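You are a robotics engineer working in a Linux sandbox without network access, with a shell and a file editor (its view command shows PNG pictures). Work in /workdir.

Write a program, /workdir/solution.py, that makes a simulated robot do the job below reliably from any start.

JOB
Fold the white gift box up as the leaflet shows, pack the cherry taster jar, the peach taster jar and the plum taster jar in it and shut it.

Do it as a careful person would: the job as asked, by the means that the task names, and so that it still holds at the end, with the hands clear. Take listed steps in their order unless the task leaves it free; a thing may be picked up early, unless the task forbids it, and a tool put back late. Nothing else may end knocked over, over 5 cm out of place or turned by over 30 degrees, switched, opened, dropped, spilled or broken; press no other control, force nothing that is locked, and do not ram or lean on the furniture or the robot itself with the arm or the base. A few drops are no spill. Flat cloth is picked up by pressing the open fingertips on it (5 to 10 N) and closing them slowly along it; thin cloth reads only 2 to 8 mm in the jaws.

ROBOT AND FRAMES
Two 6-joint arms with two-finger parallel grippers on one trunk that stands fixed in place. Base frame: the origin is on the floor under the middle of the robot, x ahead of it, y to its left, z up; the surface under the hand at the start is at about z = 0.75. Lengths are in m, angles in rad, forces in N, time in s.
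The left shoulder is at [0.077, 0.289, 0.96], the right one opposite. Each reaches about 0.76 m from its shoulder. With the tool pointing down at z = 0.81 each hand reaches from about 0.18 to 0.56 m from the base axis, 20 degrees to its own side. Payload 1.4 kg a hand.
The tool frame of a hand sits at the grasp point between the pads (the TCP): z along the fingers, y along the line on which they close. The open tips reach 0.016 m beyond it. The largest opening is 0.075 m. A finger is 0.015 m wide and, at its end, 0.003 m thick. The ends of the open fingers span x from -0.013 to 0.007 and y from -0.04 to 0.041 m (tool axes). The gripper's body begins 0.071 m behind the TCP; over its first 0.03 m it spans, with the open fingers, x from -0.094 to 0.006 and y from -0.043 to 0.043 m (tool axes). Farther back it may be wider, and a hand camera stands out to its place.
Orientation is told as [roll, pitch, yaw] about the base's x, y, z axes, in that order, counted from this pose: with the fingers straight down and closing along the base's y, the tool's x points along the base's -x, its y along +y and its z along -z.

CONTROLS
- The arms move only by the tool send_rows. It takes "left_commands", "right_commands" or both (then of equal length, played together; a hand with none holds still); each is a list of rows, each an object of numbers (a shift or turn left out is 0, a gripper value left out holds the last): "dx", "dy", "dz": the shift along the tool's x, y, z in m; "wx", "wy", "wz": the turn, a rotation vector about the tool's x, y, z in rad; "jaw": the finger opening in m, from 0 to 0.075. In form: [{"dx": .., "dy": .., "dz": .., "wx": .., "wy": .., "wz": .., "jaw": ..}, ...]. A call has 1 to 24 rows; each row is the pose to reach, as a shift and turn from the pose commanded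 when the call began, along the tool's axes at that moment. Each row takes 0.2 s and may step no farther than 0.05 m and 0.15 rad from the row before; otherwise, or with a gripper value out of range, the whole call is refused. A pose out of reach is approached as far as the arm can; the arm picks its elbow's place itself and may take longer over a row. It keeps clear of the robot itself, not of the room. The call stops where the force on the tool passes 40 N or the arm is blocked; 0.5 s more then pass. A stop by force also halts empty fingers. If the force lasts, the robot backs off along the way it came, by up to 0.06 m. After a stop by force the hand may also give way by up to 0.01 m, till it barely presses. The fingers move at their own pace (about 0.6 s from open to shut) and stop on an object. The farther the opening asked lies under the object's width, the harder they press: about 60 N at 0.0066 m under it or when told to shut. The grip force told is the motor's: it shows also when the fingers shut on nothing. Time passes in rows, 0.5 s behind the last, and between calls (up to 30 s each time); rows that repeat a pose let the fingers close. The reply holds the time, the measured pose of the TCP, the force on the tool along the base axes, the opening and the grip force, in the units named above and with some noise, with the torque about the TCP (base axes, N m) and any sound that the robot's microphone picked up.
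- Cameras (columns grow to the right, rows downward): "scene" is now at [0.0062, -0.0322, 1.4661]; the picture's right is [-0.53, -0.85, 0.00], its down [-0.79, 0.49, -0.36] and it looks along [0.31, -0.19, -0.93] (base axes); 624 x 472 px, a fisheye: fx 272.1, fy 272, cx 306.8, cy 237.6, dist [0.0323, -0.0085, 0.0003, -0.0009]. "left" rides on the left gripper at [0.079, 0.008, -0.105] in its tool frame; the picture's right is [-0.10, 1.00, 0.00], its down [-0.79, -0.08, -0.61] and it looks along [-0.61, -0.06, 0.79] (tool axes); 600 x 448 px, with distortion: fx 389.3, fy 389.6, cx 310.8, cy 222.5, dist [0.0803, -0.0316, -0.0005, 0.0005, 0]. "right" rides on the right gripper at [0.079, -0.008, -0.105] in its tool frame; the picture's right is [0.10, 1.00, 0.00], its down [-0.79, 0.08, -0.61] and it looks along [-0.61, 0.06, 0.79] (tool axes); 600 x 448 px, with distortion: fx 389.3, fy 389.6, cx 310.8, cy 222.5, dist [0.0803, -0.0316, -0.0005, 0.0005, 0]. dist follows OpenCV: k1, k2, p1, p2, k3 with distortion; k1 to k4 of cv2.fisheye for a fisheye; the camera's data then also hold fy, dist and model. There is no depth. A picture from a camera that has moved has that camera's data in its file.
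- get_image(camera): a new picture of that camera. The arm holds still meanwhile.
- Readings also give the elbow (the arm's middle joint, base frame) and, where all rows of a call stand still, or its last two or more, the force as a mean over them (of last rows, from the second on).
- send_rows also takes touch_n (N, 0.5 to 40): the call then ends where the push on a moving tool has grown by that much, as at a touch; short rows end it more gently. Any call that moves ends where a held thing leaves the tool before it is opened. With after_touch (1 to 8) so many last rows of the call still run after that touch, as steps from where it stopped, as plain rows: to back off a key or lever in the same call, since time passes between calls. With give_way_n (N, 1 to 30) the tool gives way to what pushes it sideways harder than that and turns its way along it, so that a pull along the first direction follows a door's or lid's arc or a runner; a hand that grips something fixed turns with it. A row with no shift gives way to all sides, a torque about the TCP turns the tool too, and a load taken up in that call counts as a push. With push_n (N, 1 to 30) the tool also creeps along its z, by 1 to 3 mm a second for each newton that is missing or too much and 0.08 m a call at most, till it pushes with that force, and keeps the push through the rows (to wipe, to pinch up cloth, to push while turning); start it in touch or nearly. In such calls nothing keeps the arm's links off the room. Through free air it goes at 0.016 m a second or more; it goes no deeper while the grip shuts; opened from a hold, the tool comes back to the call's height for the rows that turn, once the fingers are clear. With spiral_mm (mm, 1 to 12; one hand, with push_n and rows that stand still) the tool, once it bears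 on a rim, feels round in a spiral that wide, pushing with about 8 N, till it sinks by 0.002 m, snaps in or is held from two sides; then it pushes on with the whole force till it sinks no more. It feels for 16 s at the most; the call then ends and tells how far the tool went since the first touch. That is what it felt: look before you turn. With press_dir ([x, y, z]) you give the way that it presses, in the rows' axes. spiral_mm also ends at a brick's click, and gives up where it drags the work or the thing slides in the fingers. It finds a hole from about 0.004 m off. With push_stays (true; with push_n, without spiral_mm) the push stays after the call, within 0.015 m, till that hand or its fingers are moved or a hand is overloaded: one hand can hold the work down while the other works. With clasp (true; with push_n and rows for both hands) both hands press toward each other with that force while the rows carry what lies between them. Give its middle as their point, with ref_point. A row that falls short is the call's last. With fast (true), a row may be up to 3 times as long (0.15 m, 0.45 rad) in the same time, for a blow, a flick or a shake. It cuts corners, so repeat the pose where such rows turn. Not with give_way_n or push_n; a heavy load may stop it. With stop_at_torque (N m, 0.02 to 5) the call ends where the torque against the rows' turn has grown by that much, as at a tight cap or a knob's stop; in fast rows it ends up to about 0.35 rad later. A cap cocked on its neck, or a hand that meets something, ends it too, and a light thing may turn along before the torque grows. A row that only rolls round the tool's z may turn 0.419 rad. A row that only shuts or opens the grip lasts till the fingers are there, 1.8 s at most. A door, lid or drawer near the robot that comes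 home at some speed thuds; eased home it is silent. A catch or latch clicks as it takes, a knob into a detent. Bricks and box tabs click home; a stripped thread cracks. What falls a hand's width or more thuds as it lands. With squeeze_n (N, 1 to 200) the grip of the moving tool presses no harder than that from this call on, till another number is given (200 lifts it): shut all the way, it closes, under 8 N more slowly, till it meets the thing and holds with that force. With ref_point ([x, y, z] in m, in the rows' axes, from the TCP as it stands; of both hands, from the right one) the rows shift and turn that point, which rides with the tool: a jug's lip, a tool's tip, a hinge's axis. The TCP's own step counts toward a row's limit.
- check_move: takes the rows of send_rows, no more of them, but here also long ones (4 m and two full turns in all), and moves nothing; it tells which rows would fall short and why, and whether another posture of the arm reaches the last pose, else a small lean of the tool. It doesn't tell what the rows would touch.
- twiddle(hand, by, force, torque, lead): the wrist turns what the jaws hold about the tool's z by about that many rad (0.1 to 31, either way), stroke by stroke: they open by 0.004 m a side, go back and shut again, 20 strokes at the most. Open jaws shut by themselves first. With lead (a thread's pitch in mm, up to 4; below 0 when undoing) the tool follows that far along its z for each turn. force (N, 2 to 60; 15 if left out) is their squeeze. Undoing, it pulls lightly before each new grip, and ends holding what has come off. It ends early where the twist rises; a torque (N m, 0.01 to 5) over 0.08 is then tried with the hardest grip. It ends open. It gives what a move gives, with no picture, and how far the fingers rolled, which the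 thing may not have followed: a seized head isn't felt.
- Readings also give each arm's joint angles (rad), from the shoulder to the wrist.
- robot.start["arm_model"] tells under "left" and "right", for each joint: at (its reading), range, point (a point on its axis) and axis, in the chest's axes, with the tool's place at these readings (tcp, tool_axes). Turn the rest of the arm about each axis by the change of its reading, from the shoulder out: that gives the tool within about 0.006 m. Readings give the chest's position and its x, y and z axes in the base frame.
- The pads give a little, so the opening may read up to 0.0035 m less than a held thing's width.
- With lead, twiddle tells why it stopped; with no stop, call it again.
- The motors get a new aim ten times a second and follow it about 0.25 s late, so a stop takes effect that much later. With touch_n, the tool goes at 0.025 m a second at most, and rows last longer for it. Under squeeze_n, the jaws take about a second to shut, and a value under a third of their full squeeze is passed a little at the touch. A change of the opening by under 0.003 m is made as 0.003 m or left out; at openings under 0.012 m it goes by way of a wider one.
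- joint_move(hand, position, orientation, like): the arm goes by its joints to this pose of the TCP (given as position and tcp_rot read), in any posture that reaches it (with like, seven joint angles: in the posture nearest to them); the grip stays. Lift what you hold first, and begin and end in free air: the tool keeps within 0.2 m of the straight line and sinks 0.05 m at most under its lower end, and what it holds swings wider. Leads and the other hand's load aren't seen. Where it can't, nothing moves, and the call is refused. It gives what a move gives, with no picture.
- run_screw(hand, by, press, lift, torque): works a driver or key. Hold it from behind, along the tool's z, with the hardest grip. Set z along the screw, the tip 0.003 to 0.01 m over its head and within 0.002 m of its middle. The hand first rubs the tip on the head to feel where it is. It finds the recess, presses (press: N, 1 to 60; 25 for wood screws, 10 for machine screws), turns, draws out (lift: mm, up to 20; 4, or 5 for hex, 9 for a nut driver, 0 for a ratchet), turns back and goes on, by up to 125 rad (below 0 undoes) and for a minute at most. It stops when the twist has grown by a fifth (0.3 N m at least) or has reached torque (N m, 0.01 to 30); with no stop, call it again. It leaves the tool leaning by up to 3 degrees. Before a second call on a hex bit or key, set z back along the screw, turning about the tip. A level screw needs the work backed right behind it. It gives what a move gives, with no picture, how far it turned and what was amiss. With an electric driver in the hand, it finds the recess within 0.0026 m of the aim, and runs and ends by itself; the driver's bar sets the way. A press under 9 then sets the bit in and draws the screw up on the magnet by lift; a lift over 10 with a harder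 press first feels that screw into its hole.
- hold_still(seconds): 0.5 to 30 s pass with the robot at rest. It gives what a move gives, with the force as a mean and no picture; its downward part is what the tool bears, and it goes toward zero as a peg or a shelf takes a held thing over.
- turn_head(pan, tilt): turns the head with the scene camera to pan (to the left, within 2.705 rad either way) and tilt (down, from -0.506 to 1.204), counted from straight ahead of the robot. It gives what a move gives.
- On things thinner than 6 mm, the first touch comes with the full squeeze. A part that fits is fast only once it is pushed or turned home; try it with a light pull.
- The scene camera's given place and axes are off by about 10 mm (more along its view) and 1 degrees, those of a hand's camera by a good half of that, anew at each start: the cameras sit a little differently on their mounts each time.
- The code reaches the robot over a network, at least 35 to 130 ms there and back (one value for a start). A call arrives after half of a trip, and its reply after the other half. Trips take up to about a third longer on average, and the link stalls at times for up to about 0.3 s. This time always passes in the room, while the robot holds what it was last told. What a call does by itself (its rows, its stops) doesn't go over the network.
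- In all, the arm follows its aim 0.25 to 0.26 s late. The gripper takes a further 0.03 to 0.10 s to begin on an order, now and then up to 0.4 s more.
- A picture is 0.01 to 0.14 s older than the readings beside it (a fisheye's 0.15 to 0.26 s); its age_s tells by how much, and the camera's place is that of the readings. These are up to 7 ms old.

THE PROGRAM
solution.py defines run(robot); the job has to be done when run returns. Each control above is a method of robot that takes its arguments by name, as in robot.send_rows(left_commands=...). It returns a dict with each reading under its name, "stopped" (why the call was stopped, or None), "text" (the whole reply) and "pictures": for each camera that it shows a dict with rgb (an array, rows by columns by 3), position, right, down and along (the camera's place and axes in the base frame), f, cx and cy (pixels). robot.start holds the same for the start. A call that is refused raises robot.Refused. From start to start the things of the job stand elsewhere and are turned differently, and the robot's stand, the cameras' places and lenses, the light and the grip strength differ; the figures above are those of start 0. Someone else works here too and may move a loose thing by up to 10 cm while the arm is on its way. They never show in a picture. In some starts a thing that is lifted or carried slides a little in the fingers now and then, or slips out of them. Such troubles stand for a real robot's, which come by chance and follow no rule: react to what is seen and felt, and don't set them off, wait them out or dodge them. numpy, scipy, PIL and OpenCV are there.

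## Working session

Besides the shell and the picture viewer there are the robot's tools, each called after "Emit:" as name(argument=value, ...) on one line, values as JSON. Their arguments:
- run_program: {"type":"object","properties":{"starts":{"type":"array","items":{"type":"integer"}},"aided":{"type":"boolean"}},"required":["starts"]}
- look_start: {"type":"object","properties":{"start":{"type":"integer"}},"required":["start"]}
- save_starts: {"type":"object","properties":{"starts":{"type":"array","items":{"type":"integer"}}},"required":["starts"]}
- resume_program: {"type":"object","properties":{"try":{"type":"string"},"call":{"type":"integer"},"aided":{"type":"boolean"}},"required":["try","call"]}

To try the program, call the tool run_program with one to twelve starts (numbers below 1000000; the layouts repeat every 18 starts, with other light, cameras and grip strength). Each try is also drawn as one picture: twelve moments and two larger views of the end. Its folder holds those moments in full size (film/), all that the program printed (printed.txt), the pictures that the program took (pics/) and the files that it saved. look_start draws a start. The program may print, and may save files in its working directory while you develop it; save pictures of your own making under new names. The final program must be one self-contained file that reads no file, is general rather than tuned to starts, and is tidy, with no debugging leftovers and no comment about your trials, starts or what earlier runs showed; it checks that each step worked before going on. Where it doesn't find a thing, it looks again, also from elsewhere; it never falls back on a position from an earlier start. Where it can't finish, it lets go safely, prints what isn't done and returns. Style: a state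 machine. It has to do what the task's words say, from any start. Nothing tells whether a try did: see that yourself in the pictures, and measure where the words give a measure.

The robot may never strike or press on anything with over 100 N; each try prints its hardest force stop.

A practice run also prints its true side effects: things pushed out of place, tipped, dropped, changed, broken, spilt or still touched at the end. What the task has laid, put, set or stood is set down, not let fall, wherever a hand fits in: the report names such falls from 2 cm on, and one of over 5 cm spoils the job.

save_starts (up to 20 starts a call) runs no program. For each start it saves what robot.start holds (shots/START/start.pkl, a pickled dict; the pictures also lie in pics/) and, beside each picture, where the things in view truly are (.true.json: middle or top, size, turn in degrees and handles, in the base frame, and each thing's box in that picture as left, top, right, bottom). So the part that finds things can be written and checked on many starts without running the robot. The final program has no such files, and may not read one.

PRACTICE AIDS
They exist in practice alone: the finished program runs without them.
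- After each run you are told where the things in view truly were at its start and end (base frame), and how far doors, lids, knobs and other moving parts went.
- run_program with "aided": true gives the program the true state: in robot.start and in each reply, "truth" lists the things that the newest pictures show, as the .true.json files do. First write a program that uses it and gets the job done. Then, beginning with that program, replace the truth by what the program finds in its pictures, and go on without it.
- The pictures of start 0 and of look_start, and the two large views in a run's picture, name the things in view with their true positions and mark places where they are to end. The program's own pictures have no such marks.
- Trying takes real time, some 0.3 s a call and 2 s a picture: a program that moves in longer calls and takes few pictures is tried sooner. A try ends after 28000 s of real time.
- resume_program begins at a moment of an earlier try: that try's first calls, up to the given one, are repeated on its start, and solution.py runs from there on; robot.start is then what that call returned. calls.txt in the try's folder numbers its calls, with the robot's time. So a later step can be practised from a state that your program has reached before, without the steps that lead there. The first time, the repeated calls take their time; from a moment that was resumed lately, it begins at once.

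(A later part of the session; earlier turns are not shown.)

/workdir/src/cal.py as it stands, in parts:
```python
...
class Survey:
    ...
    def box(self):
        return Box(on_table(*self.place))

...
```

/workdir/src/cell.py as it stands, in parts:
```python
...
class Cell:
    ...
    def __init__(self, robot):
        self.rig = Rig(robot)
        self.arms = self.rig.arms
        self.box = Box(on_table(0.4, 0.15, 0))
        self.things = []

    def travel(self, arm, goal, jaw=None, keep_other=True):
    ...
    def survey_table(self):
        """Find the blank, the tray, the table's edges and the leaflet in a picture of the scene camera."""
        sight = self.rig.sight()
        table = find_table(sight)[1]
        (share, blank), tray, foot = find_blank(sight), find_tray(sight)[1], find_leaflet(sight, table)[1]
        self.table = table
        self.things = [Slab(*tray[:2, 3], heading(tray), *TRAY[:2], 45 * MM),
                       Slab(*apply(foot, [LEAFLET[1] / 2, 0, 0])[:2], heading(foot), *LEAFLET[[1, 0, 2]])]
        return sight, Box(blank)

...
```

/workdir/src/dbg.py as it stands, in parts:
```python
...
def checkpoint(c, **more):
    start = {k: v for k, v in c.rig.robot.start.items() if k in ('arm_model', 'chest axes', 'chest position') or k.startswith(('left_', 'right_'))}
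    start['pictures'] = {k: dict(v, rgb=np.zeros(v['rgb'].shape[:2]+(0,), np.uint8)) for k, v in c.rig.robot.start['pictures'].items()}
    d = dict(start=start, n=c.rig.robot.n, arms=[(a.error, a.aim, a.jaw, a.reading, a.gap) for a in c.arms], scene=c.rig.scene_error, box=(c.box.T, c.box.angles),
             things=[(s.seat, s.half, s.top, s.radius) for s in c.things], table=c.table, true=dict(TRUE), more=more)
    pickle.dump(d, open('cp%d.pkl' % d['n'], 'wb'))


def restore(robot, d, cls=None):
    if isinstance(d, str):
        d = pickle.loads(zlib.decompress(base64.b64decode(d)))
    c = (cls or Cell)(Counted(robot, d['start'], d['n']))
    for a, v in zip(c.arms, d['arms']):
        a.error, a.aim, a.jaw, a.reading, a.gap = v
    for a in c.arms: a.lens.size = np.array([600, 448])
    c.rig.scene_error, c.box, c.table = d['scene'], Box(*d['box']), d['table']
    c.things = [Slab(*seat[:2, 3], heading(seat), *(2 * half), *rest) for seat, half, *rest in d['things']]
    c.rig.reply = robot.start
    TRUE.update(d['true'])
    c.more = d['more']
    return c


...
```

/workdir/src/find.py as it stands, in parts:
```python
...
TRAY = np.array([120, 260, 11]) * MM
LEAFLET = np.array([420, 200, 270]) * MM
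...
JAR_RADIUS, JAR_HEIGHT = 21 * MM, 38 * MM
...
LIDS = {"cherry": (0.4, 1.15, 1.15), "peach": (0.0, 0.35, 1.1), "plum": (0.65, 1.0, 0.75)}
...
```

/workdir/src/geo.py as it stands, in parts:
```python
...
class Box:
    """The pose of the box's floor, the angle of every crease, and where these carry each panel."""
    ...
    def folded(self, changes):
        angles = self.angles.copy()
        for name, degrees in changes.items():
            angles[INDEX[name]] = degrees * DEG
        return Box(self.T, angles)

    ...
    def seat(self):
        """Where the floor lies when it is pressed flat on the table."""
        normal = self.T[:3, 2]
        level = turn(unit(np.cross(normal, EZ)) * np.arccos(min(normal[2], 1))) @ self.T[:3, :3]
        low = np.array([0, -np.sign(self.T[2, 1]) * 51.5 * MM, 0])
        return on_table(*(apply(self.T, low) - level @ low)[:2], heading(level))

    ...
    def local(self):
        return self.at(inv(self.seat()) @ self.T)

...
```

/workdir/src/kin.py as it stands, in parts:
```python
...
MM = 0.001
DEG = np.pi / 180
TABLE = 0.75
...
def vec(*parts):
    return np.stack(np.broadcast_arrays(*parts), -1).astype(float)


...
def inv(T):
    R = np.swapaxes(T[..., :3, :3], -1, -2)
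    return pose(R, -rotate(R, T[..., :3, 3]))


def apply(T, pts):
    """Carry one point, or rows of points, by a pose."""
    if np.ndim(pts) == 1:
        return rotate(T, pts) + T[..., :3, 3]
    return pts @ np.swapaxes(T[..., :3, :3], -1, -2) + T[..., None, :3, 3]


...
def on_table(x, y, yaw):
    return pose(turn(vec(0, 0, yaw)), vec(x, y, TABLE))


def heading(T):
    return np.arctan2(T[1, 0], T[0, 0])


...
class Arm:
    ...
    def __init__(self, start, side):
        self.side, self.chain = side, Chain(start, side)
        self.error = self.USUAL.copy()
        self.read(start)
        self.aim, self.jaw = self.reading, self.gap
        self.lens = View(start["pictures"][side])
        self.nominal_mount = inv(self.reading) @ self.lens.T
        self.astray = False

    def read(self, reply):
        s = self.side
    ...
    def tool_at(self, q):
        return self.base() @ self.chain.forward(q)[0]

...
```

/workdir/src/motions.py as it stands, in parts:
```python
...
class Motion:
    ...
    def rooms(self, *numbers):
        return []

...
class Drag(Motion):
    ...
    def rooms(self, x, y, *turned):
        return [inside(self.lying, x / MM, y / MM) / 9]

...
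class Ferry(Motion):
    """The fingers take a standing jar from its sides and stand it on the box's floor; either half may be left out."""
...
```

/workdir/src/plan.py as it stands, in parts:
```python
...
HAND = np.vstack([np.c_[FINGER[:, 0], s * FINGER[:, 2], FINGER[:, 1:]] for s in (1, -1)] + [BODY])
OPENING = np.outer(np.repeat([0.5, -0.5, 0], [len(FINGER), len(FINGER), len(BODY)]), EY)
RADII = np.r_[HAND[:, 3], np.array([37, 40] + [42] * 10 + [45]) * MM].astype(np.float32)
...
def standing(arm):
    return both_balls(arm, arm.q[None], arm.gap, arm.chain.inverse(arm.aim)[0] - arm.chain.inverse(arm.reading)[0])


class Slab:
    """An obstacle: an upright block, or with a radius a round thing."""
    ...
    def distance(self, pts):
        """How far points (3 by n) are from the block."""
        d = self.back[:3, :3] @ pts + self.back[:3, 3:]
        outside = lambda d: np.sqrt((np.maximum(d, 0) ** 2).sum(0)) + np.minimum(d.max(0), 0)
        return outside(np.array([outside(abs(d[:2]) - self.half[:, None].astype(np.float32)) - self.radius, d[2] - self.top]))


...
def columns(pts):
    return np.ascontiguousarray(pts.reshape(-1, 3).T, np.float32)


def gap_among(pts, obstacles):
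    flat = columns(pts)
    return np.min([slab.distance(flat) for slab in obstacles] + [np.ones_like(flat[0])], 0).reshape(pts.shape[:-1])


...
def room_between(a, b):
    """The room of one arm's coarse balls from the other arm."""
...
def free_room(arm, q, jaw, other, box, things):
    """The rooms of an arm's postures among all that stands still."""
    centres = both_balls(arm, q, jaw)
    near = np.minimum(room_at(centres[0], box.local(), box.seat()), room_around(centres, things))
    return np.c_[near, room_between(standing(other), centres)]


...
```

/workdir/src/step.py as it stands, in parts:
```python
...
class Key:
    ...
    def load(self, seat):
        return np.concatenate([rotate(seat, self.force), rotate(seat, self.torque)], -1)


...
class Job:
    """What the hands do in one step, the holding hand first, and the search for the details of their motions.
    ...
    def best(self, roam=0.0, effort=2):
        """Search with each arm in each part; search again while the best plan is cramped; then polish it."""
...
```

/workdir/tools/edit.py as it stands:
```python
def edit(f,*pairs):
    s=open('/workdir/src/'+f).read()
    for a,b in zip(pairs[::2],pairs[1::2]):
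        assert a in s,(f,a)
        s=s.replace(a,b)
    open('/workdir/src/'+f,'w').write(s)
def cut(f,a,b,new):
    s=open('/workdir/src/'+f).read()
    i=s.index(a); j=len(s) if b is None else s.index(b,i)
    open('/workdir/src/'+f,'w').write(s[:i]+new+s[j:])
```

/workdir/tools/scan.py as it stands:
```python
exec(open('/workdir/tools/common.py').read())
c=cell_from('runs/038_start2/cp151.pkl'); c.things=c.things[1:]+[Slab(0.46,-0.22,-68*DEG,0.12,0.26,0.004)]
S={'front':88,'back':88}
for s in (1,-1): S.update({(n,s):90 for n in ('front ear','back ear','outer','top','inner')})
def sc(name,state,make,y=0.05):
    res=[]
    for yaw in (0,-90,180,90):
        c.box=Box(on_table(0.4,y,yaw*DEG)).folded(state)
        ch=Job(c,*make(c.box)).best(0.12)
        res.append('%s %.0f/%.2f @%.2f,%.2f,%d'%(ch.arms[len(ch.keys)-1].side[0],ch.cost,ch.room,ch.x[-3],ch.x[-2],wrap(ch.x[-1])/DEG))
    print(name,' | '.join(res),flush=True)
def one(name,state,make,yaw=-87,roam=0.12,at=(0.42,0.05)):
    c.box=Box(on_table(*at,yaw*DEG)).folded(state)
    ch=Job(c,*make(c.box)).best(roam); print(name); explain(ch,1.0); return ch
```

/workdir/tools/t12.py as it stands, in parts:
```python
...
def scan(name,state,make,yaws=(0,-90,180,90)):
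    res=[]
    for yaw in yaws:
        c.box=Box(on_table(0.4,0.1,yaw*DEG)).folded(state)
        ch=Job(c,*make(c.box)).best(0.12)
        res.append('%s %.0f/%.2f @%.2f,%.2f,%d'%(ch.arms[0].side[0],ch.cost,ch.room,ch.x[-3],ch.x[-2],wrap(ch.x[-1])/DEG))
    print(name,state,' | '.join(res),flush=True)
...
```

```bash
cd /workdir; mkdir -p old/s070; cp src/*.py old/s070/; cat src/track.py src/find.py src/cal.py
```

```text
# ---------------------------------------------------------------- following the box in pictures

def edge_samples(step=5 * MM):
    """Points along the panels' outlines: panel, place, outward normal and whether the edge is cut."""
    rows = []
    for k, p in enumerate(PANELS):
        corners = p.outline
        sense = np.sign(cv2.contourArea(corners.astype(np.float32), True))
        for i, (a, b) in enumerate(zip(corners, np.roll(corners, -1, 0))):
            length = np.linalg.norm(b - a)
            n = int(length / step + 0.2)
            for t in (np.arange(n) + 0.5) / max(n, 1):
                rows.append((k, *(a + t * (b - a)), *(sense * np.array([b[1] - a[1], a[0] - b[0]]) / length), i not in p.creases))
    rows = np.array(rows, float)
    return rows[:, 0].astype(int), rows[:, 1:3], rows[:, 3:5], rows[:, 5] > 0


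def lineage():
    """Which creases move which panel."""
    moves = np.zeros((len(PANELS), len(PANELS)), bool)
    for k, p in enumerate(PANELS[1:], 1):
        moves[k] = moves[INDEX[p.parent]]
        moves[k, k] = True
    return moves


EDGE_PANEL, EDGE_POINT, EDGE_NORMAL, EDGE_CUT = edge_samples()
MOVES = lineage()


def first_hit(frames, eye, pts):
    """For rays from the eye through points: the nearest panel met, and how far along (1 is at the point)."""
    nearest, which = np.full(len(pts), np.inf), np.full(len(pts), -1)
    for k, (p, F) in enumerate(zip(PANELS, frames)):
        origin, rays = (eye - F[:3, 3]) @ F[:3, :3], (pts - eye) @ F[:3, :3]
        level = CARD if origin[2] > CARD / 2 else 0.0
        t = (level - origin[2]) / np.where(abs(rays[:, 2]) < 1e-9, 1e-9, rays[:, 2])
        hit = (t > 0) & (t < nearest) & (p.beyond((origin + rays * t[:, None]).T) < 0)
        nearest[hit], which[hit] = t[hit], k
    return nearest, which


def visible_edges(box, view, T):
    """The edge points that a camera at T should show: panel, place, outward direction, and contrast class."""
    frames = box.frames
    eye = T[:3, 3]
    R, p = frames[EDGE_PANEL, :3, :3], frames[EDGE_PANEL, :3, 3]
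    height = ((eye - p) * R[:, :, 2]).sum(1) - CARD / 2
    X = np.einsum("nij,nj->ni", R, np.c_[EDGE_POINT, CARD * (height > 0)]) + p
    N = np.einsum("nij,nj->ni", R[:, :, :2], EDGE_NORMAL)
    to_eye = eye - X
    distance = np.linalg.norm(to_eye, axis=1)
    px = view.project(X, T)
    ok = (px > 4).all(1) & (px < view.size - 5).all(1) & (to_eye @ T[:3, 2] < -0.5 * distance * (not view.fisheye) - 0.02)
    ok[ok] = first_hit(frames, eye, X[ok] - N[ok] * 0.3 * MM)[0] > 1 - 2.5 * MM / distance[ok]
    k, X, N, cut, distance, height = EDGE_PANEL[ok], X[ok], N[ok], EDGE_CUT[ok], distance[ok], height[ok]
    facing = ((eye - X) * N).sum(1) / distance
    sideways = N + (X - eye) / distance[:, None] * facing[:, None]
    sideways /= np.linalg.norm(sideways, axis=1, keepdims=True) + 1e-9
    behind = first_hit(frames, eye, X + sideways * 2.5 * MM)[1]
    broad = abs(height) / distance > 0.15
    strong = broad & ((behind < 0) | (cut & (facing > 0.3)))
    return k[strong], X[strong], N[strong], np.cross(frames[k[strong], :3, 2], N[strong])


class Sight:
    """A picture made ready for finding the card's edges."""

    def __init__(self, view, T, balls):
        self.view, self.T = view, T
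        rgb = cv2.GaussianBlur(view.rgb.astype(np.float32), (0, 0), 0.7)
        self.pale = np.log(rgb[..., 2] + 12)
        self.hidden = np.zeros(self.pale.shape, np.float32)
        centres = apply(inv(T), balls[:, :3])
        ring = np.linspace(0, 2 * np.pi, 12, endpoint=False)
        for c, r in zip(centres, balls[:, 3] + 3 * MM):
            if c[2] > 0.3 * norm(c) and norm(c) > 1.2 * r:
                u = unit(np.cross(c, EX))
                rim = c + r * (np.outer(np.cos(ring), u) + np.outer(np.sin(ring), np.cross(unit(c), u)))
                cv2.fillConvexPoly(self.hidden, np.clip(view.pixels(rim), -2000, 2000).astype(np.int32), 1)

    def profiles(self, px, normals, offsets):
        """How much each place along the normals looks like the end of a white face."""
        at = (px[:, None] + normals[:, None] * offsets[:, None]).astype(np.float32)
        step = normals[:, None].astype(np.float32) * 0.8
        grab = lambda img, p: cv2.remap(img, p[..., 0], p[..., 1], cv2.INTER_LINEAR, borderMode=cv2.BORDER_REPLICATE)
        drop = grab(self.pale, at - step) - grab(self.pale, at + step)
        peak = (drop >= np.roll(drop, 1, 1)) & (drop > np.roll(drop, -1, 1))
        peak[:, [0, -1]] = False
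        return np.clip((drop - 0.05) / 0.15, 0, 1) * peak * (grab(self.hidden, at) < 0.5)


def skew_rows(G, X):
    """Rows of the Jacobian for a small turn about the origin and a shift."""
    return np.c_[np.cross(X, G), G]


def fit(box, sights, pose_sd, angle_sd, camera_sd, reach=(24, 12, 6, 3, 2)):
    """Fit the box and the cameras' poses to the edges in some pictures, each held to its prior by a spread."""
    n = len(PANELS)
    sd = np.r_[pose_sd, angle_sd, np.concatenate(camera_sd)] + 1e-7
    x = np.zeros(len(sd))

    def state(x):
        eyes = [nudged(sight.T, c) for sight, c in zip(sights, x[6 + n:].reshape(-1, 6))]
        return Box(nudged(box.T, x[:6]), box.angles + x[6:6 + n]), eyes

    for span in reach:
        now, eyes = state(x)
        frames = now.frames
        pivots = np.array([apply(F, p.pivot) for F, p in zip(frames, PANELS)])
        axes = np.array([F[:3, :3] @ p.axis for F, p in zip(frames, PANELS)])
        offsets = np.arange(-2 * span - 1, 2 * span + 1.1, 0.25 if span < 4 else 0.5)
        rows, votes, panels = [], [], []
        for i, (sight, T) in enumerate(zip(sights, eyes)):
            k, X, N, along = visible_edges(now, sight.view, T)
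            if not len(k):
                continue
            px = sight.view.project(X, T)
            D = np.stack([sight.view.project(X + e * 1e-4, T) - px for e in np.eye(3)], -1) / 1e-4
            tangent = np.einsum("nij,nj->ni", D, along)
            normals = np.c_[tangent[:, 1], -tangent[:, 0]] / (np.linalg.norm(tangent, axis=1, keepdims=True) + 1e-9)
            G = np.einsum("ni,nij->nj", normals, D)
            sign = np.sign((G * N).sum(1))[:, None]
            normals, G = normals * sign, G * sign
            J = np.zeros((len(k), len(x)))
            J[:, :6] = skew_rows(G, X - now.T[:3, 3])
            J[:, 6:6 + n] = (np.cross(axes[None], X[:, None] - pivots[None]) * G[:, None]).sum(2) * MOVES[k]
            J[:, 6 + n + 6 * i:12 + n + 6 * i] = -skew_rows(G, X - T[:3, 3])
            seen = sight.hidden[px[:, 1].astype(int), px[:, 0].astype(int)] < 0.5
            rows.append(J[seen] * sd)
            votes.append(sight.profiles(px, normals, offsets)[seen])
            panels.append(k[seen])
        if not rows:
            return None
        J, V, k = np.vstack(rows), np.vstack(votes), np.concatenate(panels)
        step = np.zeros(len(x))
        for width in span * np.array([1, 1, 0.8, 0.6, 0.5, 0.4, 0.4]):
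            w = V * np.exp(-0.5 * ((offsets - (J @ step)[:, None]) / width) ** 2)
            total = w.sum(1)
            weight = total / (total + 0.15) / (1.5 ** 2 + width ** 2)
            H = (J.T * weight) @ J + np.eye(len(x))
            step = np.linalg.solve(H, J.T @ (weight * (w @ offsets) / (total + 1e-9)) - x / sd)
        x = x + step * sd
    now, eyes = state(x)
    matched = total > 0.3
    return Fit(now, eyes, np.linalg.inv(H) * np.outer(sd, sd), np.bincount(k, minlength=n), np.bincount(k[matched], minlength=n))


class Fit:
    def __init__(self, box, cameras, cov, expected, found):
        self.box, self.cameras, self.cov, self.expected, self.found = box, cameras, cov, expected, found
        self.sd = np.sqrt(np.diag(cov))
        self.share = found.sum() / max(expected.sum(), 1)


# ---------------------------------------------------------------- finding things from above

def path_samples(corners, step=5 * MM):
    """Points along an anticlockwise path, and its outward normals."""
    points, normals = [], []
    for a, b in zip(np.array(corners[:-1], float), np.array(corners[1:], float)):
        t = np.arange(step / 2, norm(b - a), step) / norm(b - a)
        points += list(a + t[:, None] * (b - a))
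        normals += [unit([b[1] - a[1], a[0] - b[0]])] * len(t)
    return np.array(points), np.array(normals)


def blank_outline():
    beside = np.c_[EDGE_POINT + 4 * MM * EDGE_NORMAL].T
    free = np.min([p.beyond(beside) for p in PANELS], 0) > 0
    return EDGE_POINT[free], EDGE_NORMAL[free]


TRAY = np.array([120, 260, 11]) * MM
LEAFLET = np.array([420, 200, 270]) * MM
BLANK_OUTLINE = blank_outline()
TRAY_OUTLINE = path_samples(TRAY[:2] / 2 * [(-1, -1), (1, -1), (1, 1), (-1, 1), (-1, -1)])
LEAFLET_FOOT = path_samples([(0.08, 0.23), (0, 0.21), (0, -0.21), (0.08, -0.23)])
TABLE_CORNER = path_samples([(0, 0.9), (0, 0), (0.55, 0)], 10 * MM)


class Plan:
    """A picture laid out on a level, as if seen from straight above."""
    STEP = 4 * MM
    XS, YS = np.arange(0.05, 1.0, STEP), np.arange(-0.7, 0.8, STEP)

    def __init__(self, sight, height):
        grid = vec(self.XS[:, None], self.YS, TABLE + height)
        self.red, self.green, self.blue = np.log(np.moveaxis(sight.view.sample(grid, T=sight.T), -1, 0) + np.float32(8))
        self.clear = sight.view.sample(grid, 1 - sight.hidden, sight.T)

    def match(self, feature, contrast, outline, yaws, blur=1.0, allowed=None):
        """The best place of an outline within which a feature is higher than outside, and the share that fits."""
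        smooth = cv2.GaussianBlur(feature, (0, 0), blur)
        slope = np.array(np.gradient(smooth)) * 2.5 * blur
        slope *= self.clear / np.maximum(np.hypot(*slope), contrast)
        size = 2 * int(norm(outline[0]).max() / self.STEP) + 5
        best = -1, None
        for yaw in yaws:
            points, normals = (v @ turn(yaw * EZ)[:2, :2].T for v in outline)
            kernels = np.zeros((size, size, 2), np.float32)
            np.add.at(kernels, tuple((points / self.STEP + size // 2).round().astype(int).T), -normals / len(points))
            score = sum(cv2.filter2D(slope[i], -1, kernels[..., i], borderType=cv2.BORDER_CONSTANT) for i in (0, 1))
            if allowed is not None:
                score *= allowed
            i, j = np.unravel_index(score.argmax(), score.shape)
            if score[i, j] > best[0]:
                best = score[i, j], on_table(self.XS[i], self.YS[j], yaw)
        return best


def find_blank(sight):
    plan = Plan(sight, CARD)
    return plan.match(plan.blue, 0.15, BLANK_OUTLINE, np.arange(-180, 180, 2.5) * DEG, 1.3)


def find_tray(sight):
    plan = Plan(sight, TRAY[2])
    return plan.match(plan.red - plan.green, 0.25, TRAY_OUTLINE, np.arange(-90, 90, 2.5) * DEG)


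def find_table(sight):
    """The table's near right corner; the table lies along its x and y."""
    plan = Plan(sight, 0)
    plan.clear[plan.XS < 0.215] *= 0.3
    return plan.match(plan.red - plan.blue, 0.25, TABLE_CORNER, np.arange(-60, 60, 1.5) * DEG, 2)


def find_leaflet(sight, table):
    """The middle of the leaflet's foot; the leaflet leans along its x."""
    plan = Plan(sight, 0)
    depth = apply(inv(table), vec(plan.XS[:, None], plan.YS, TABLE))[..., 0]
    return plan.match(plan.blue, 0.25, LEAFLET_FOOT, heading(table) + np.arange(-30, 31, 1.5) * DEG, 1.3, (depth > 0.3) & (depth < 0.7))


JAR_RADIUS, JAR_HEIGHT = 21 * MM, 38 * MM
# How much darker than its white label each jar's lid is, in the logarithms of red, green and blue.
LIDS = {"cherry": (0.4, 1.15, 1.15), "peach": (0.0, 0.35, 1.1), "plum": (0.65, 1.0, 0.75)}


def find_jar(sight, name, around, span):
    """The foot of the standing jar with this lid, within a span of a place on the level it stands on, and how clearly it shows."""
    step = max(MM, span / 130)
    axis = np.arange(-span, span, step)
    grid = around + vec(axis[:, None], axis, JAR_HEIGHT)
    colour = np.log(sight.view.sample(grid, T=sight.T) + np.float32(8))
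    reach = int(JAR_RADIUS / step)
    clear = cv2.erode(sight.view.sample(grid, 1 - sight.hidden, sight.T), np.ones((reach, reach)), borderValue=0) > 0.5
    patch = vec(*np.ogrid[-reach:reach + 1, -reach:reach + 1]) * step / MM
    tint, best = unit(LIDS[name]).astype(np.float32), (0, around)
    mean = lambda mask: cv2.filter2D(colour, -1, mask / np.float32(mask.sum()))
    for yaw in np.arange(0, 180, 15) * DEG:
        along, across = np.moveaxis(patch @ turn(yaw * EZ)[:2, :2], -1, 0)
        label, lid = mean((abs(along) < 14.5) & (abs(across) < 6)), norm(patch) < 19
        darker = np.array([label - mean(lid & (s * across > 7) & (t * along > 0)) for s in (1, -1) for t in (1, -1)])
        depth = darker @ tint
        score = (depth - 2.5 * norm(darker - depth[..., None] * tint)).mean(0) - 1.5 * depth.std(0)
        i, j = np.unravel_index((score * clear).argmax(), score.shape)
        if score[i, j] * clear[i, j] > best[0]:
            best = score[i, j], grid[i, j] - JAR_HEIGHT * EZ
    return best


# ---------------------------------------------------------------- calibration against the flat blank

FINGERTIPS = lambda gap: np.array([[5.7 * MM, s * (gap / 2 + 1.8 * MM), 15.1 * MM] for s in (1, -1)])


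def find_fingertip(grey, guess):
    """The pixel of a dark finger's point against a brighter ground, or None."""
    u, v = guess.round().astype(int)
    crop = cv2.resize(grey[v - 32:v + 40, u - 40:u + 40], None, fx=4, fy=4, interpolation=cv2.INTER_CUBIC)
    dark = crop < (np.percentile(crop, 3) + np.percentile(crop, 70)) / 2
    label, stats = cv2.connectedComponentsWithStats(dark.astype(np.uint8))[1:3]
    k = 1 + stats[1:, cv2.CC_STAT_AREA].argmax()
    top = stats[k, cv2.CC_STAT_TOP]
    row = np.flatnonzero(label[min(top + 20, len(label) - 1)] == k)
    if top == 0 or not 30 < len(row) < 75:
        return None
    return np.array([row.mean() + 0.5, top]) / 4 - 0.5 + [u - 40, v - 32]


class Survey:
    """Pictures of the flat blank from both hands, and the arm errors and blank's place that explain them."""

    def __init__(self, arms, box):
        self.arms, self.guess = arms, np.r_[box.T[:2, 3], heading(box.T)]
        self.place = self.guess
        self.shots = {arm: [] for arm in arms}
        self.tips = {}

    @property
    def box(self):
        return Box(on_table(*self.place))

    def add(self, arm, sight):
        """Measure a camera's pose against the blank; tells whether the blank was found."""
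        box, fixed = self.box, (np.zeros(6), np.zeros(len(PANELS)))
        wide = len(self.shots[arm]) < 3
        result = fit(box, [sight], *fixed, [np.repeat([0.06, 0.012], 3)], (40, 24, 12, 6, 3) if wide else (16, 8, 4))
        if result:
            sight.T = result.cameras[0]
            result = fit(box, [sight], *fixed, [np.repeat([0.1, 0.03], 3)], (3, 2))
        if not result or result.share < 0.65 or result.found.sum() < 45:
            return False
        weight = np.linalg.cholesky(np.linalg.inv(result.cov[-6:, -6:] + np.diag(np.repeat([0.0015, 0.0005], 3) ** 2))).T
        self.shots[arm].append((sight.view, inv(box.T) @ result.cameras[0], weight))
        return True

    def add_fingertips(self, arm):
        views = [shot[0] for shot in self.shots[arm]]
        grey = np.max([view.rgb.mean(2) for view in views], 0).astype(np.float32)
        found = [find_fingertip(grey, guess) for guess in views[0].project(FINGERTIPS(arm.gap), arm.mount)]
        if all(px is not None for px in found):
            self.tips[arm] = views[0], FINGERTIPS(arm.gap), np.array(found)

    def misfit(self, x):
        self.place = x[:3]
        parts = [(x[:3] - self.guess) / [0.015, 0.015, 0.03]]
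        for arm, error in zip(self.arms, x[3:].reshape(2, -1)):
            arm.error = error
            parts.append((error - Arm.USUAL) / Arm.SPREAD)
            if self.shots[arm]:
                views, relative, weights = zip(*self.shots[arm])
                seen, told = on_table(*self.place) @ np.array(relative), arm.camera(np.array([view.T for view in views]))
                gaps = np.c_[rotvec(seen[:, :3, :3] @ inv(told)[:, :3, :3]), seen[:, :3, 3] - told[:, :3, 3]]
                parts.append((np.array(weights) @ gaps[:, :, None]).ravel())
            if arm in self.tips:
                view, points, pixels = self.tips[arm]
                parts.append((view.project(points, arm.mount) - pixels).ravel() / 0.5)
        return np.concatenate(parts)

    def solve(self):
        """Update the arms' errors and the blank's place; gives the mean misfit."""
        x = np.r_[self.place, self.arms[0].error, self.arms[1].error]
        scale = np.r_[0.01, 0.01, 0.01, Arm.SPREAD, Arm.SPREAD]
        x = least_squares(self.misfit, x, x_scale=scale, loss="soft_l1", f_scale=2.5, max_nfev=8).x
        return np.abs(self.misfit(x)).mean()
```

```bash
cd /workdir; cat tools/common.py; cat exp/e15.py; ls shots | head -30 | tr '\n' ' '; ls runs/058*; ls exp | tr '\n' ' '
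```

```text
import sys,pickle,json,glob,os
for _f in ('kin','cam','geo','track','find','plan','rig','step','motions','jobs','cal','cell','dbg'): exec(open(f'/workdir/src/{_f}.py').read())
np.set_printoptions(precision=3,suppress=True,linewidth=200)
def start(s): return pickle.load(open(f'/workdir/shots/{s}/start.pkl','rb'))
from PIL import Image
def loadpic(f):
    d=json.load(open(f.replace('.png','.json'))); d['rgb']=np.array(Image.open(f).convert('RGB')); return View(d)
def save(img,f='view/a.png'): Image.fromarray(img).save('/workdir/'+f)
def tile(ims,cols=3,scale=1):
    h=max(i.shape[0] for i in ims); w=max(i.shape[1] for i in ims); cols=min(cols,len(ims))
    M=np.zeros((h*((len(ims)+cols-1)//cols),w*cols,3),np.uint8)
    for i,im in enumerate(ims): M[h*(i//cols):h*(i//cols)+im.shape[0],w*(i%cols):w*(i%cols)+im.shape[1]]=im
    return M if scale==1 else cv2.resize(M,None,fx=scale,fy=scale,interpolation=cv2.INTER_AREA if scale<1 else cv2.INTER_CUBIC)
def overlay(v,box,T,im=None,col=(0,255,0),text=''):
    im=v.rgb.copy() if im is None else im
    k,X=visible_edges(box,v,T)[:2]
    if len(k):
        for p in v.project(X,T): cv2.circle(im,(int(round(p[0]*4)),int(round(p[1]*4))),4,col,-1,cv2.LINE_AA,2)
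    cv2.putText(im,text,(3,14),0,0.5,(255,255,0),1)
    return im
exec(open('/workdir/tools/fake.py').read())
def cell_from(f,cls=None):
    d=pickle.load(open(f,'rb')); fk=Fake(0)
    for k,v in zip(('left','right'),d['arms']): fk.T[k]=v[3]; fk.gap[k]=v[4]
    return restore(fk,d,cls)
def load_sight(d,T,hidden):
    v=View.__new__(View); v.__dict__.update(d); s=Sight(v,T,np.zeros((0,4))); s.hidden=hidden.astype(np.float32); return s
def run(robot):
    c=Cell(Counted(robot)); rig=c.rig; L,R=c.arms
    truth(robot.start)
    rig.take(rig.robot.turn_head(pan=0.15,tilt=1.2))
    for a in (R,L): c.park(a)
    s,c.box=c.survey_table()
    print(box_text(c.box))
    survey,misfit=c.calibrate()
    r=c.align_scene()
    print('misfit %.2f'%misfit,box_text(c.box),[len(v) for v in survey.shots.values()],len(survey.tips),'cpu %.0f'%time.process_time(),rig.scene_error,r.share)
    s,b=c.survey_table(); print(box_text(b))
    checkpoint(c)
0 1 10 11 12 13 14 15 16 17 2 3 4 5 6 7 8 9 calls.txt
cp405.pkl
cp448.pkl
cp455.pkl
film
film.png
jars0.pkl
jars1.pkl
jars2.pkl
look405.pkl
look417.pkl
look448.pkl
pics
printed.txt
solution.py
e1.py e10.py e11.py e12.py e13.py e14.py e15.py e16.py e17.py e18.py e19.py e2.py e20.py e21.py e22.py e23.py e24.py e25.py e26.py e27.py e28.py e29.py e3.py e30.py e31.py e32.py e33.py e34.py e35.py e36.py e37.py e38.py e39.py e4.py e40.py e41.py e42.py e43.py e5.py e6.py e7.py e8.py e9.py 
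```

```bash
cd /workdir; python3 - <<'E'
import json,glob
for s in (2,7):
    f=glob.glob(f'shots/{s}/pics/*scene.true.json')[0]
    d=json.load(open(f)); d=d['things'] if isinstance(d,dict) else d
    for t in d:
        if 'jar' in t['name']: print({k:v for k,v in t.items() if k not in('box',)})
E
cat tools/fake.py; tail -3 runs/058_start2/printed.txt | cut -c1-250; cat exp/e33.py | head -30
```

```text
{'name': 'cherry taster jar', 'centre': [0.385, -0.25, 0.773], 'size': [0.042, 0.042, 0.038], 'yaw': -68.0, 'tilt': 0, 'foot_top_z': [0.754, 0.792]}
{'name': 'peach taster jar', 'centre': [0.459, -0.22, 0.773], 'size': [0.042, 0.042, 0.038], 'yaw': -68.0, 'tilt': 0, 'foot_top_z': [0.754, 0.792]}
{'name': 'plum taster jar', 'centre': [0.533, -0.189, 0.773], 'size': [0.042, 0.042, 0.038], 'yaw': -68.0, 'tilt': 0, 'foot_top_z': [0.754, 0.792]}
{'name': 'cherry taster jar', 'centre': [0.608, -0.286, 0.773], 'size': [0.042, 0.042, 0.038], 'yaw': 62.0, 'tilt': 0, 'foot_top_z': [0.754, 0.792]}
{'name': 'peach taster jar', 'centre': [0.537, -0.249, 0.773], 'size': [0.042, 0.042, 0.038], 'yaw': 62.0, 'tilt': 0, 'foot_top_z': [0.754, 0.792]}
{'name': 'plum taster jar', 'centre': [0.466, -0.211, 0.773], 'size': [0.042, 0.042, 0.038], 'yaw': 62.0, 'tilt': 0, 'foot_top_z': [0.754, 0.792]}
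# kinematic stand-in for the robot: follows rows exactly, no pictures
class Refused(Exception): pass
class Fake:
    Refused=Refused
    def __init__(self,s):
        self.start=start(s); self.T={k:Arm(self.start,k).reading for k in ('left','right')}; self.gap={'left':0.075,'right':0.075}; self.clock=0; self.calls=0
    def reply(self):
        r=dict(stopped=None,text='',clock=self.clock); self.calls+=1
        for k,T in self.T.items():
            r.update({k+'_tcp_rot':Rotation.from_matrix(T[:3,:3]@DOWN).as_euler('xyz'),k+'_position':T[:3,3],k+'_finger_gap':self.gap[k],k+'_finger_force':0})
        return r
    def send_rows(self,left_commands=None,right_commands=None,**o):
        for k,rows in (('left',left_commands),('right',right_commands)):
            if rows:
                assert len(rows)<=24; prev=np.eye(4)
                for w in rows:
                    D=pose(turn([w['wx'],w['wy'],w['wz']]),[w['dx'],w['dy'],w['dz']]); d=difference(D,prev); prev=D
                    assert norm(d[:3])<=0.15 and norm(d[3:])<=0.05,d
                    self.gap[k]=w.get('jaw',self.gap[k])
                self.T[k]=self.T[k]@D; self.clock+=0.2*len(rows)+0.5
        return self.reply()
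    def turn_head(self,**k): return self.reply()
    def hold_still(self,seconds): self.clock+=seconds; return self.reply()
1107 key 6 r 70,56,132 F -1,0,-1 g26 | F=89 lfe=89 lbe=90 lO=90 lT=83 lI=96 rT=85 (418 -20 y-83 t0) 
1108 key 7 r 91,58,190 F 0,0,0 g26 | F=89 B=90 lfe=89 lbe=90 lO=90 lT=83 lI=96 (418 -20 y-83 t0) 
look 448: F=89 B=91 L=-2 rfe=89 rbe=89 rO=89 rT=85 rI=94 lfe=89 lbe=90 lO=89 lT=83 lI=96 box(0.409 -0.023 0.750 y-84 t0) share 0.83 off [-0.1 -0.1 -0.1 -1.   0.3 -0.3]
def run(robot):
    global VERBOSE
    c=restore(robot,BLOB)
    for side in (1,-1):
        VERBOSE=1
        do(c,'roll %d'%side,lambda b:roll_job(b,side))
        if c.box['outer',side]<80: return
    VERBOSE=0
    R=c.arms[1]; c.park(c.arms[0])
    t=TRUE['peach taster jar']['centre']
    for i in range(3):
        q=viewpoints(R,vec(*t),(0.22,0.3),2000); q=q[free_room(R,q,WIDE,c.arms[0],c.box,c.things).min(1)>4]
        c.travel(R,q[norm(q-R.q).argsort()[20*i]],WIDE); s=c.rig.sight(R)
        pickle.dump((s.view.__dict__,s.T,s.hidden>0),open('jars%d.pkl'%i,'wb'))
    checkpoint(c,**c.more)
```

```bash
cd /workdir; python3 - <<'E'
import json,glob
for s in range(18):
    d={}
    for f in glob.glob(f'shots/{s}/pics/*.true.json'):
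        x=json.load(open(f)); x=x['things'] if isinstance(x,dict) else x
        d.update({t['name']:t for t in x})
    print(s,[ (n[:3],*t['centre'][:2]) for n,t in d.items() if 'taster jar' in n and 'tray' not in n and 'goal' not in n],[(n,*t['centre'][:2],t['yaw']) for n,t in d.items() if 'tray' in n or 'leaf' in n])
E
```

```text
0 [('che', 0.357, -0.165), ('pea', 0.437, -0.173), ('plu', 0.517, -0.181)] [('taster jar tray', 0.437, -0.173, -96.0)]
1 [('che', 0.422, -0.252), ('pea', 0.359, -0.202), ('plu', 0.297, -0.152)] [('taster jar tray', 0.359, -0.202, 51.0)]
2 [('che', 0.385, -0.25), ('pea', 0.459, -0.22), ('plu', 0.533, -0.189)] []
3 [('che', 0.543, -0.19), ('pea', 0.463, -0.185), ('plu', 0.383, -0.18)] []
4 [('che', 0.442, -0.189), ('pea', 0.408, -0.261), ('plu', 0.373, -0.333)] [('taster jar tray', 0.408, -0.261, 154.0)]
5 [('che', 0.422, -0.318), ('pea', 0.443, -0.24), ('plu', 0.464, -0.163)] []
6 [('che', 0.336, -0.274), ('pea', 0.414, -0.293), ('plu', 0.491, -0.312)] [('taster jar tray', 0.414, -0.293, -104.0)]
7 [('che', 0.608, -0.286), ('pea', 0.537, -0.249), ('plu', 0.466, -0.211)] []
8 [('che', 0.473, -0.068), ('pea', 0.524, -0.129), ('plu', 0.575, -0.191)] []
9 [('che', 0.484, -0.069), ('pea', 0.549, -0.116), ('plu', 0.614, -0.162)] []
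10 [('che', 0.501, -0.021), ('pea', 0.513, -0.1), ('plu', 0.525, -0.179)] []
11 [('che', 0.503, -0.14), ('pea', 0.423, -0.134), ('plu', 0.344, -0.127)] [('taster jar tray', 0.423, -0.134, 85.0)]
12 [('che', 0.306, -0.165), ('pea', 0.385, -0.156), ('plu', 0.465, -0.146)] [('taster jar tray', 0.385, -0.156, -83.0)]
13 [('che', 0.257, -0.329), ('pea', 0.293, -0.257), ('plu', 0.33, -0.186)] [('taster jar tray', 0.293, -0.257, -27.0)]
14 [('che', 0.324, -0.221), ('pea', 0.401, -0.243), ('plu', 0.478, -0.265)] [('taster jar tray', 0.401, -0.243, -106.0)]
15 [('che', 0.325, -0.253), ('pea', 0.4, -0.225), ('plu', 0.475, -0.196)] [('taster jar tray', 0.4, -0.225, -69.0)]
16 [('che', 0.452, -0.12), ('pea', 0.383, -0.161), ('plu', 0.315, -0.202)] []
17 [('che', 0.333, -0.125), ('pea', 0.411, -0.145), ('plu', 0.488, -0.165)] [('taster jar tray', 0.411, -0.145, -104.0)]
```

```bash
cd /workdir; python3 - <<'E'
exec(open('tools/edit.py').read())
edit('kin.py','''        self.astray = False

    def read''','''        self.astray = self.laden = False

    def read''')
edit('plan.py','''    return np.c_[near, room_between(standing(other), centres)]
''','''    rooms = [near, room_between(standing(other), centres)]
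    if arm.laden:
        jar = apply(arm.tool_at(q), LOAD[:3])
        gap = np.minimum(box.local().distance(columns(apply(inv(box.seat()), jar))), gap_among(jar, things))
        rooms.append((gap[:, None] - LOAD[3]) / (8 * MM))
    return np.hstack(rooms)
''','''OPENING = np''','''LOAD = np.array([0, 0, 11, 29]) * MM
OPENING = np''')
edit('cell.py','''        self.things = []
''','''        self.tray = self.leaflet = None
        self.jars = {}

    @property
    def things(self):
        jars = [Slab(*foot[:2], 0, 0, 0, foot[2] - TABLE + JAR_HEIGHT, JAR_RADIUS) for foot in self.jars.values()]
        return [thing for thing in (self.tray, self.leaflet) if thing] + jars
''','''        self.things = [Slab(*tray[:2, 3], heading(tray), *TRAY[:2], 45 * MM),
                       Slab(*apply(foot, [LEAFLET[1] / 2, 0, 0])[:2], heading(foot), *LEAFLET[[1, 0, 2]])]
''','''        self.tray = Slab(*tray[:2, 3], heading(tray), *TRAY[:2], 45 * MM)
        self.leaflet = Slab(*apply(foot, [LEAFLET[1] / 2, 0, 0])[:2], heading(foot), *LEAFLET[[1, 0, 2]])
''')
edit('dbg.py','''    c.things = [Slab(*seat[:2, 3], heading(seat), *(2 * half), *rest) for seat, half, *rest in d['things']]
''','''    c.tray, c.leaflet = [Slab(*seat[:2, 3], heading(seat), *(2 * half), *rest) for seat, half, *rest in d['things'][:2]]
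    c.jars = d.get('jars', {})
''','table=c.table,','table=c.table, jars=c.jars,')
E
sed -i 's/c.things=c.things\[1:\]+\[Slab(0.46,-0.22,-68\*DEG,0.12,0.26,0.004)\]/c.tray.top=0.006/' tools/scan.py
cat > tools/layouts.py <<'E'
def true_things(s):
    d={}
    for f in glob.glob(f'/workdir/shots/{s}/pics/*.true.json'):
        x=json.load(open(f)); x=x['things'] if isinstance(x,dict) else x
        d.update({t['name']:t for t in x})
    return d
def true_jars(s):
    d=true_things(s); return {n:np.r_[d[n+' taster jar']['centre'][:2],0.754] for n in LIDS}
def true_tray(s,top):
    j=true_jars(s); a=j['plum']-j['cherry']; return Slab(*j['peach'][:2],np.arctan2(a[1],a[0])+np.pi/2,0.12,0.26,top)
E
cat > /tmp/t2.py <<'E'
exec(open('/workdir/tools/scan.py').read()); exec(open('/workdir/tools/layouts.py').read())
VERBOSE=0
c.leaflet=None
for s in (0,1,4,6,7,9,10,13,17):
    jars=true_jars(s); c.tray=true_tray(s,0.006); out=[]
    for n in LIDS:
        c.jars={k:v for k,v in jars.items() if k!=n}
        c.box=Box(on_table(0.36,0.08,-90*DEG)).folded({**S,'front':90,'back':90})
        res=[]
        for x in (-49,0,49):
            ch=Job(c,Ferry(c.box,jars[n],vec(x,-3,3)*MM)).best(0,1)
            res.append('%s%.0f/%.1f(%.1f)'%(ch.arms[0].side[0],ch.cost,ch.room,ch.x[0]))
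        out.append(' '.join(res))
    print(s,' | '.join(out),flush=True)
E
time OMP_NUM_THREADS=1 python3 /tmp/t2.py
```

```text
0 r71/-0.2(0.7) r7/0.7(0.7) r70/-0.2(0.7) | r71/-0.2(0.7) r7/0.7(0.7) r70/-0.2(0.7) | r71/-0.2(0.7) r7/0.7(0.7) r70/-0.2(0.7)
1 r71/-0.2(0.7) r7/0.7(0.7) r70/-0.2(0.7) | r71/-0.2(0.7) r7/0.7(0.7) r70/-0.2(0.7) | r71/-0.2(0.7) r7/0.7(0.7) r70/-0.2(0.7)
4 r71/-0.2(0.7) r7/0.7(0.7) r70/-0.2(0.7) | r71/-0.2(0.7) r7/0.7(0.7) r70/-0.2(0.7) | r71/-0.2(0.7) r7/0.7(0.7) r70/-0.2(0.7)
6 r71/-0.2(0.7) r7/0.7(0.7) r70/-0.2(0.7) | r71/-0.2(0.7) r7/0.7(0.7) r70/-0.2(0.7) | r71/-0.2(0.7) r7/0.7(0.7) r70/-0.2(0.7)
7 r71/-0.2(0.7) r7/0.7(0.7) r70/-0.2(0.7) | r71/-0.2(0.7) r7/0.7(0.7) r70/-0.2(0.7) | r71/-0.2(0.7) r7/0.7(0.7) r70/-0.2(0.7)
9 r71/-0.2(0.7) l7/0.7(0.7) r71/-0.2(0.7) | r71/-0.2(0.7) r7/0.7(0.7) r70/-0.2(0.7) | r71/-0.2(0.7) r7/0.7(0.7) r70/-0.2(0.7)
10 r71/-0.2(0.7) r7/0.7(0.7) r70/-0.2(0.7) | r71/-0.2(0.7) r7/0.7(0.7) r70/-0.2(0.7) | r71/-0.2(0.7) r7/0.7(0.7) r70/-0.2(0.7)
13 r71/-0.2(0.7) r7/0.7(0.7) r70/-0.2(0.7) | r71/-0.2(0.7) r7/0.7(0.7) r70/-0.2(0.7) | r71/-0.2(0.7) r7/0.7(0.7) r70/-0.2(0.7)
17 r71/-0.2(0.7) r7/0.7(0.7) r70/-0.2(0.7) | r71/-0.2(0.7) r7/0.7(0.7) r70/-0.2(0.7) | r71/-0.2(0.7) r7/0.7(0.7) r70/-0.2(0.7)
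real	1m50.636s
user	1m46.946s
sys	0m2.100s
```

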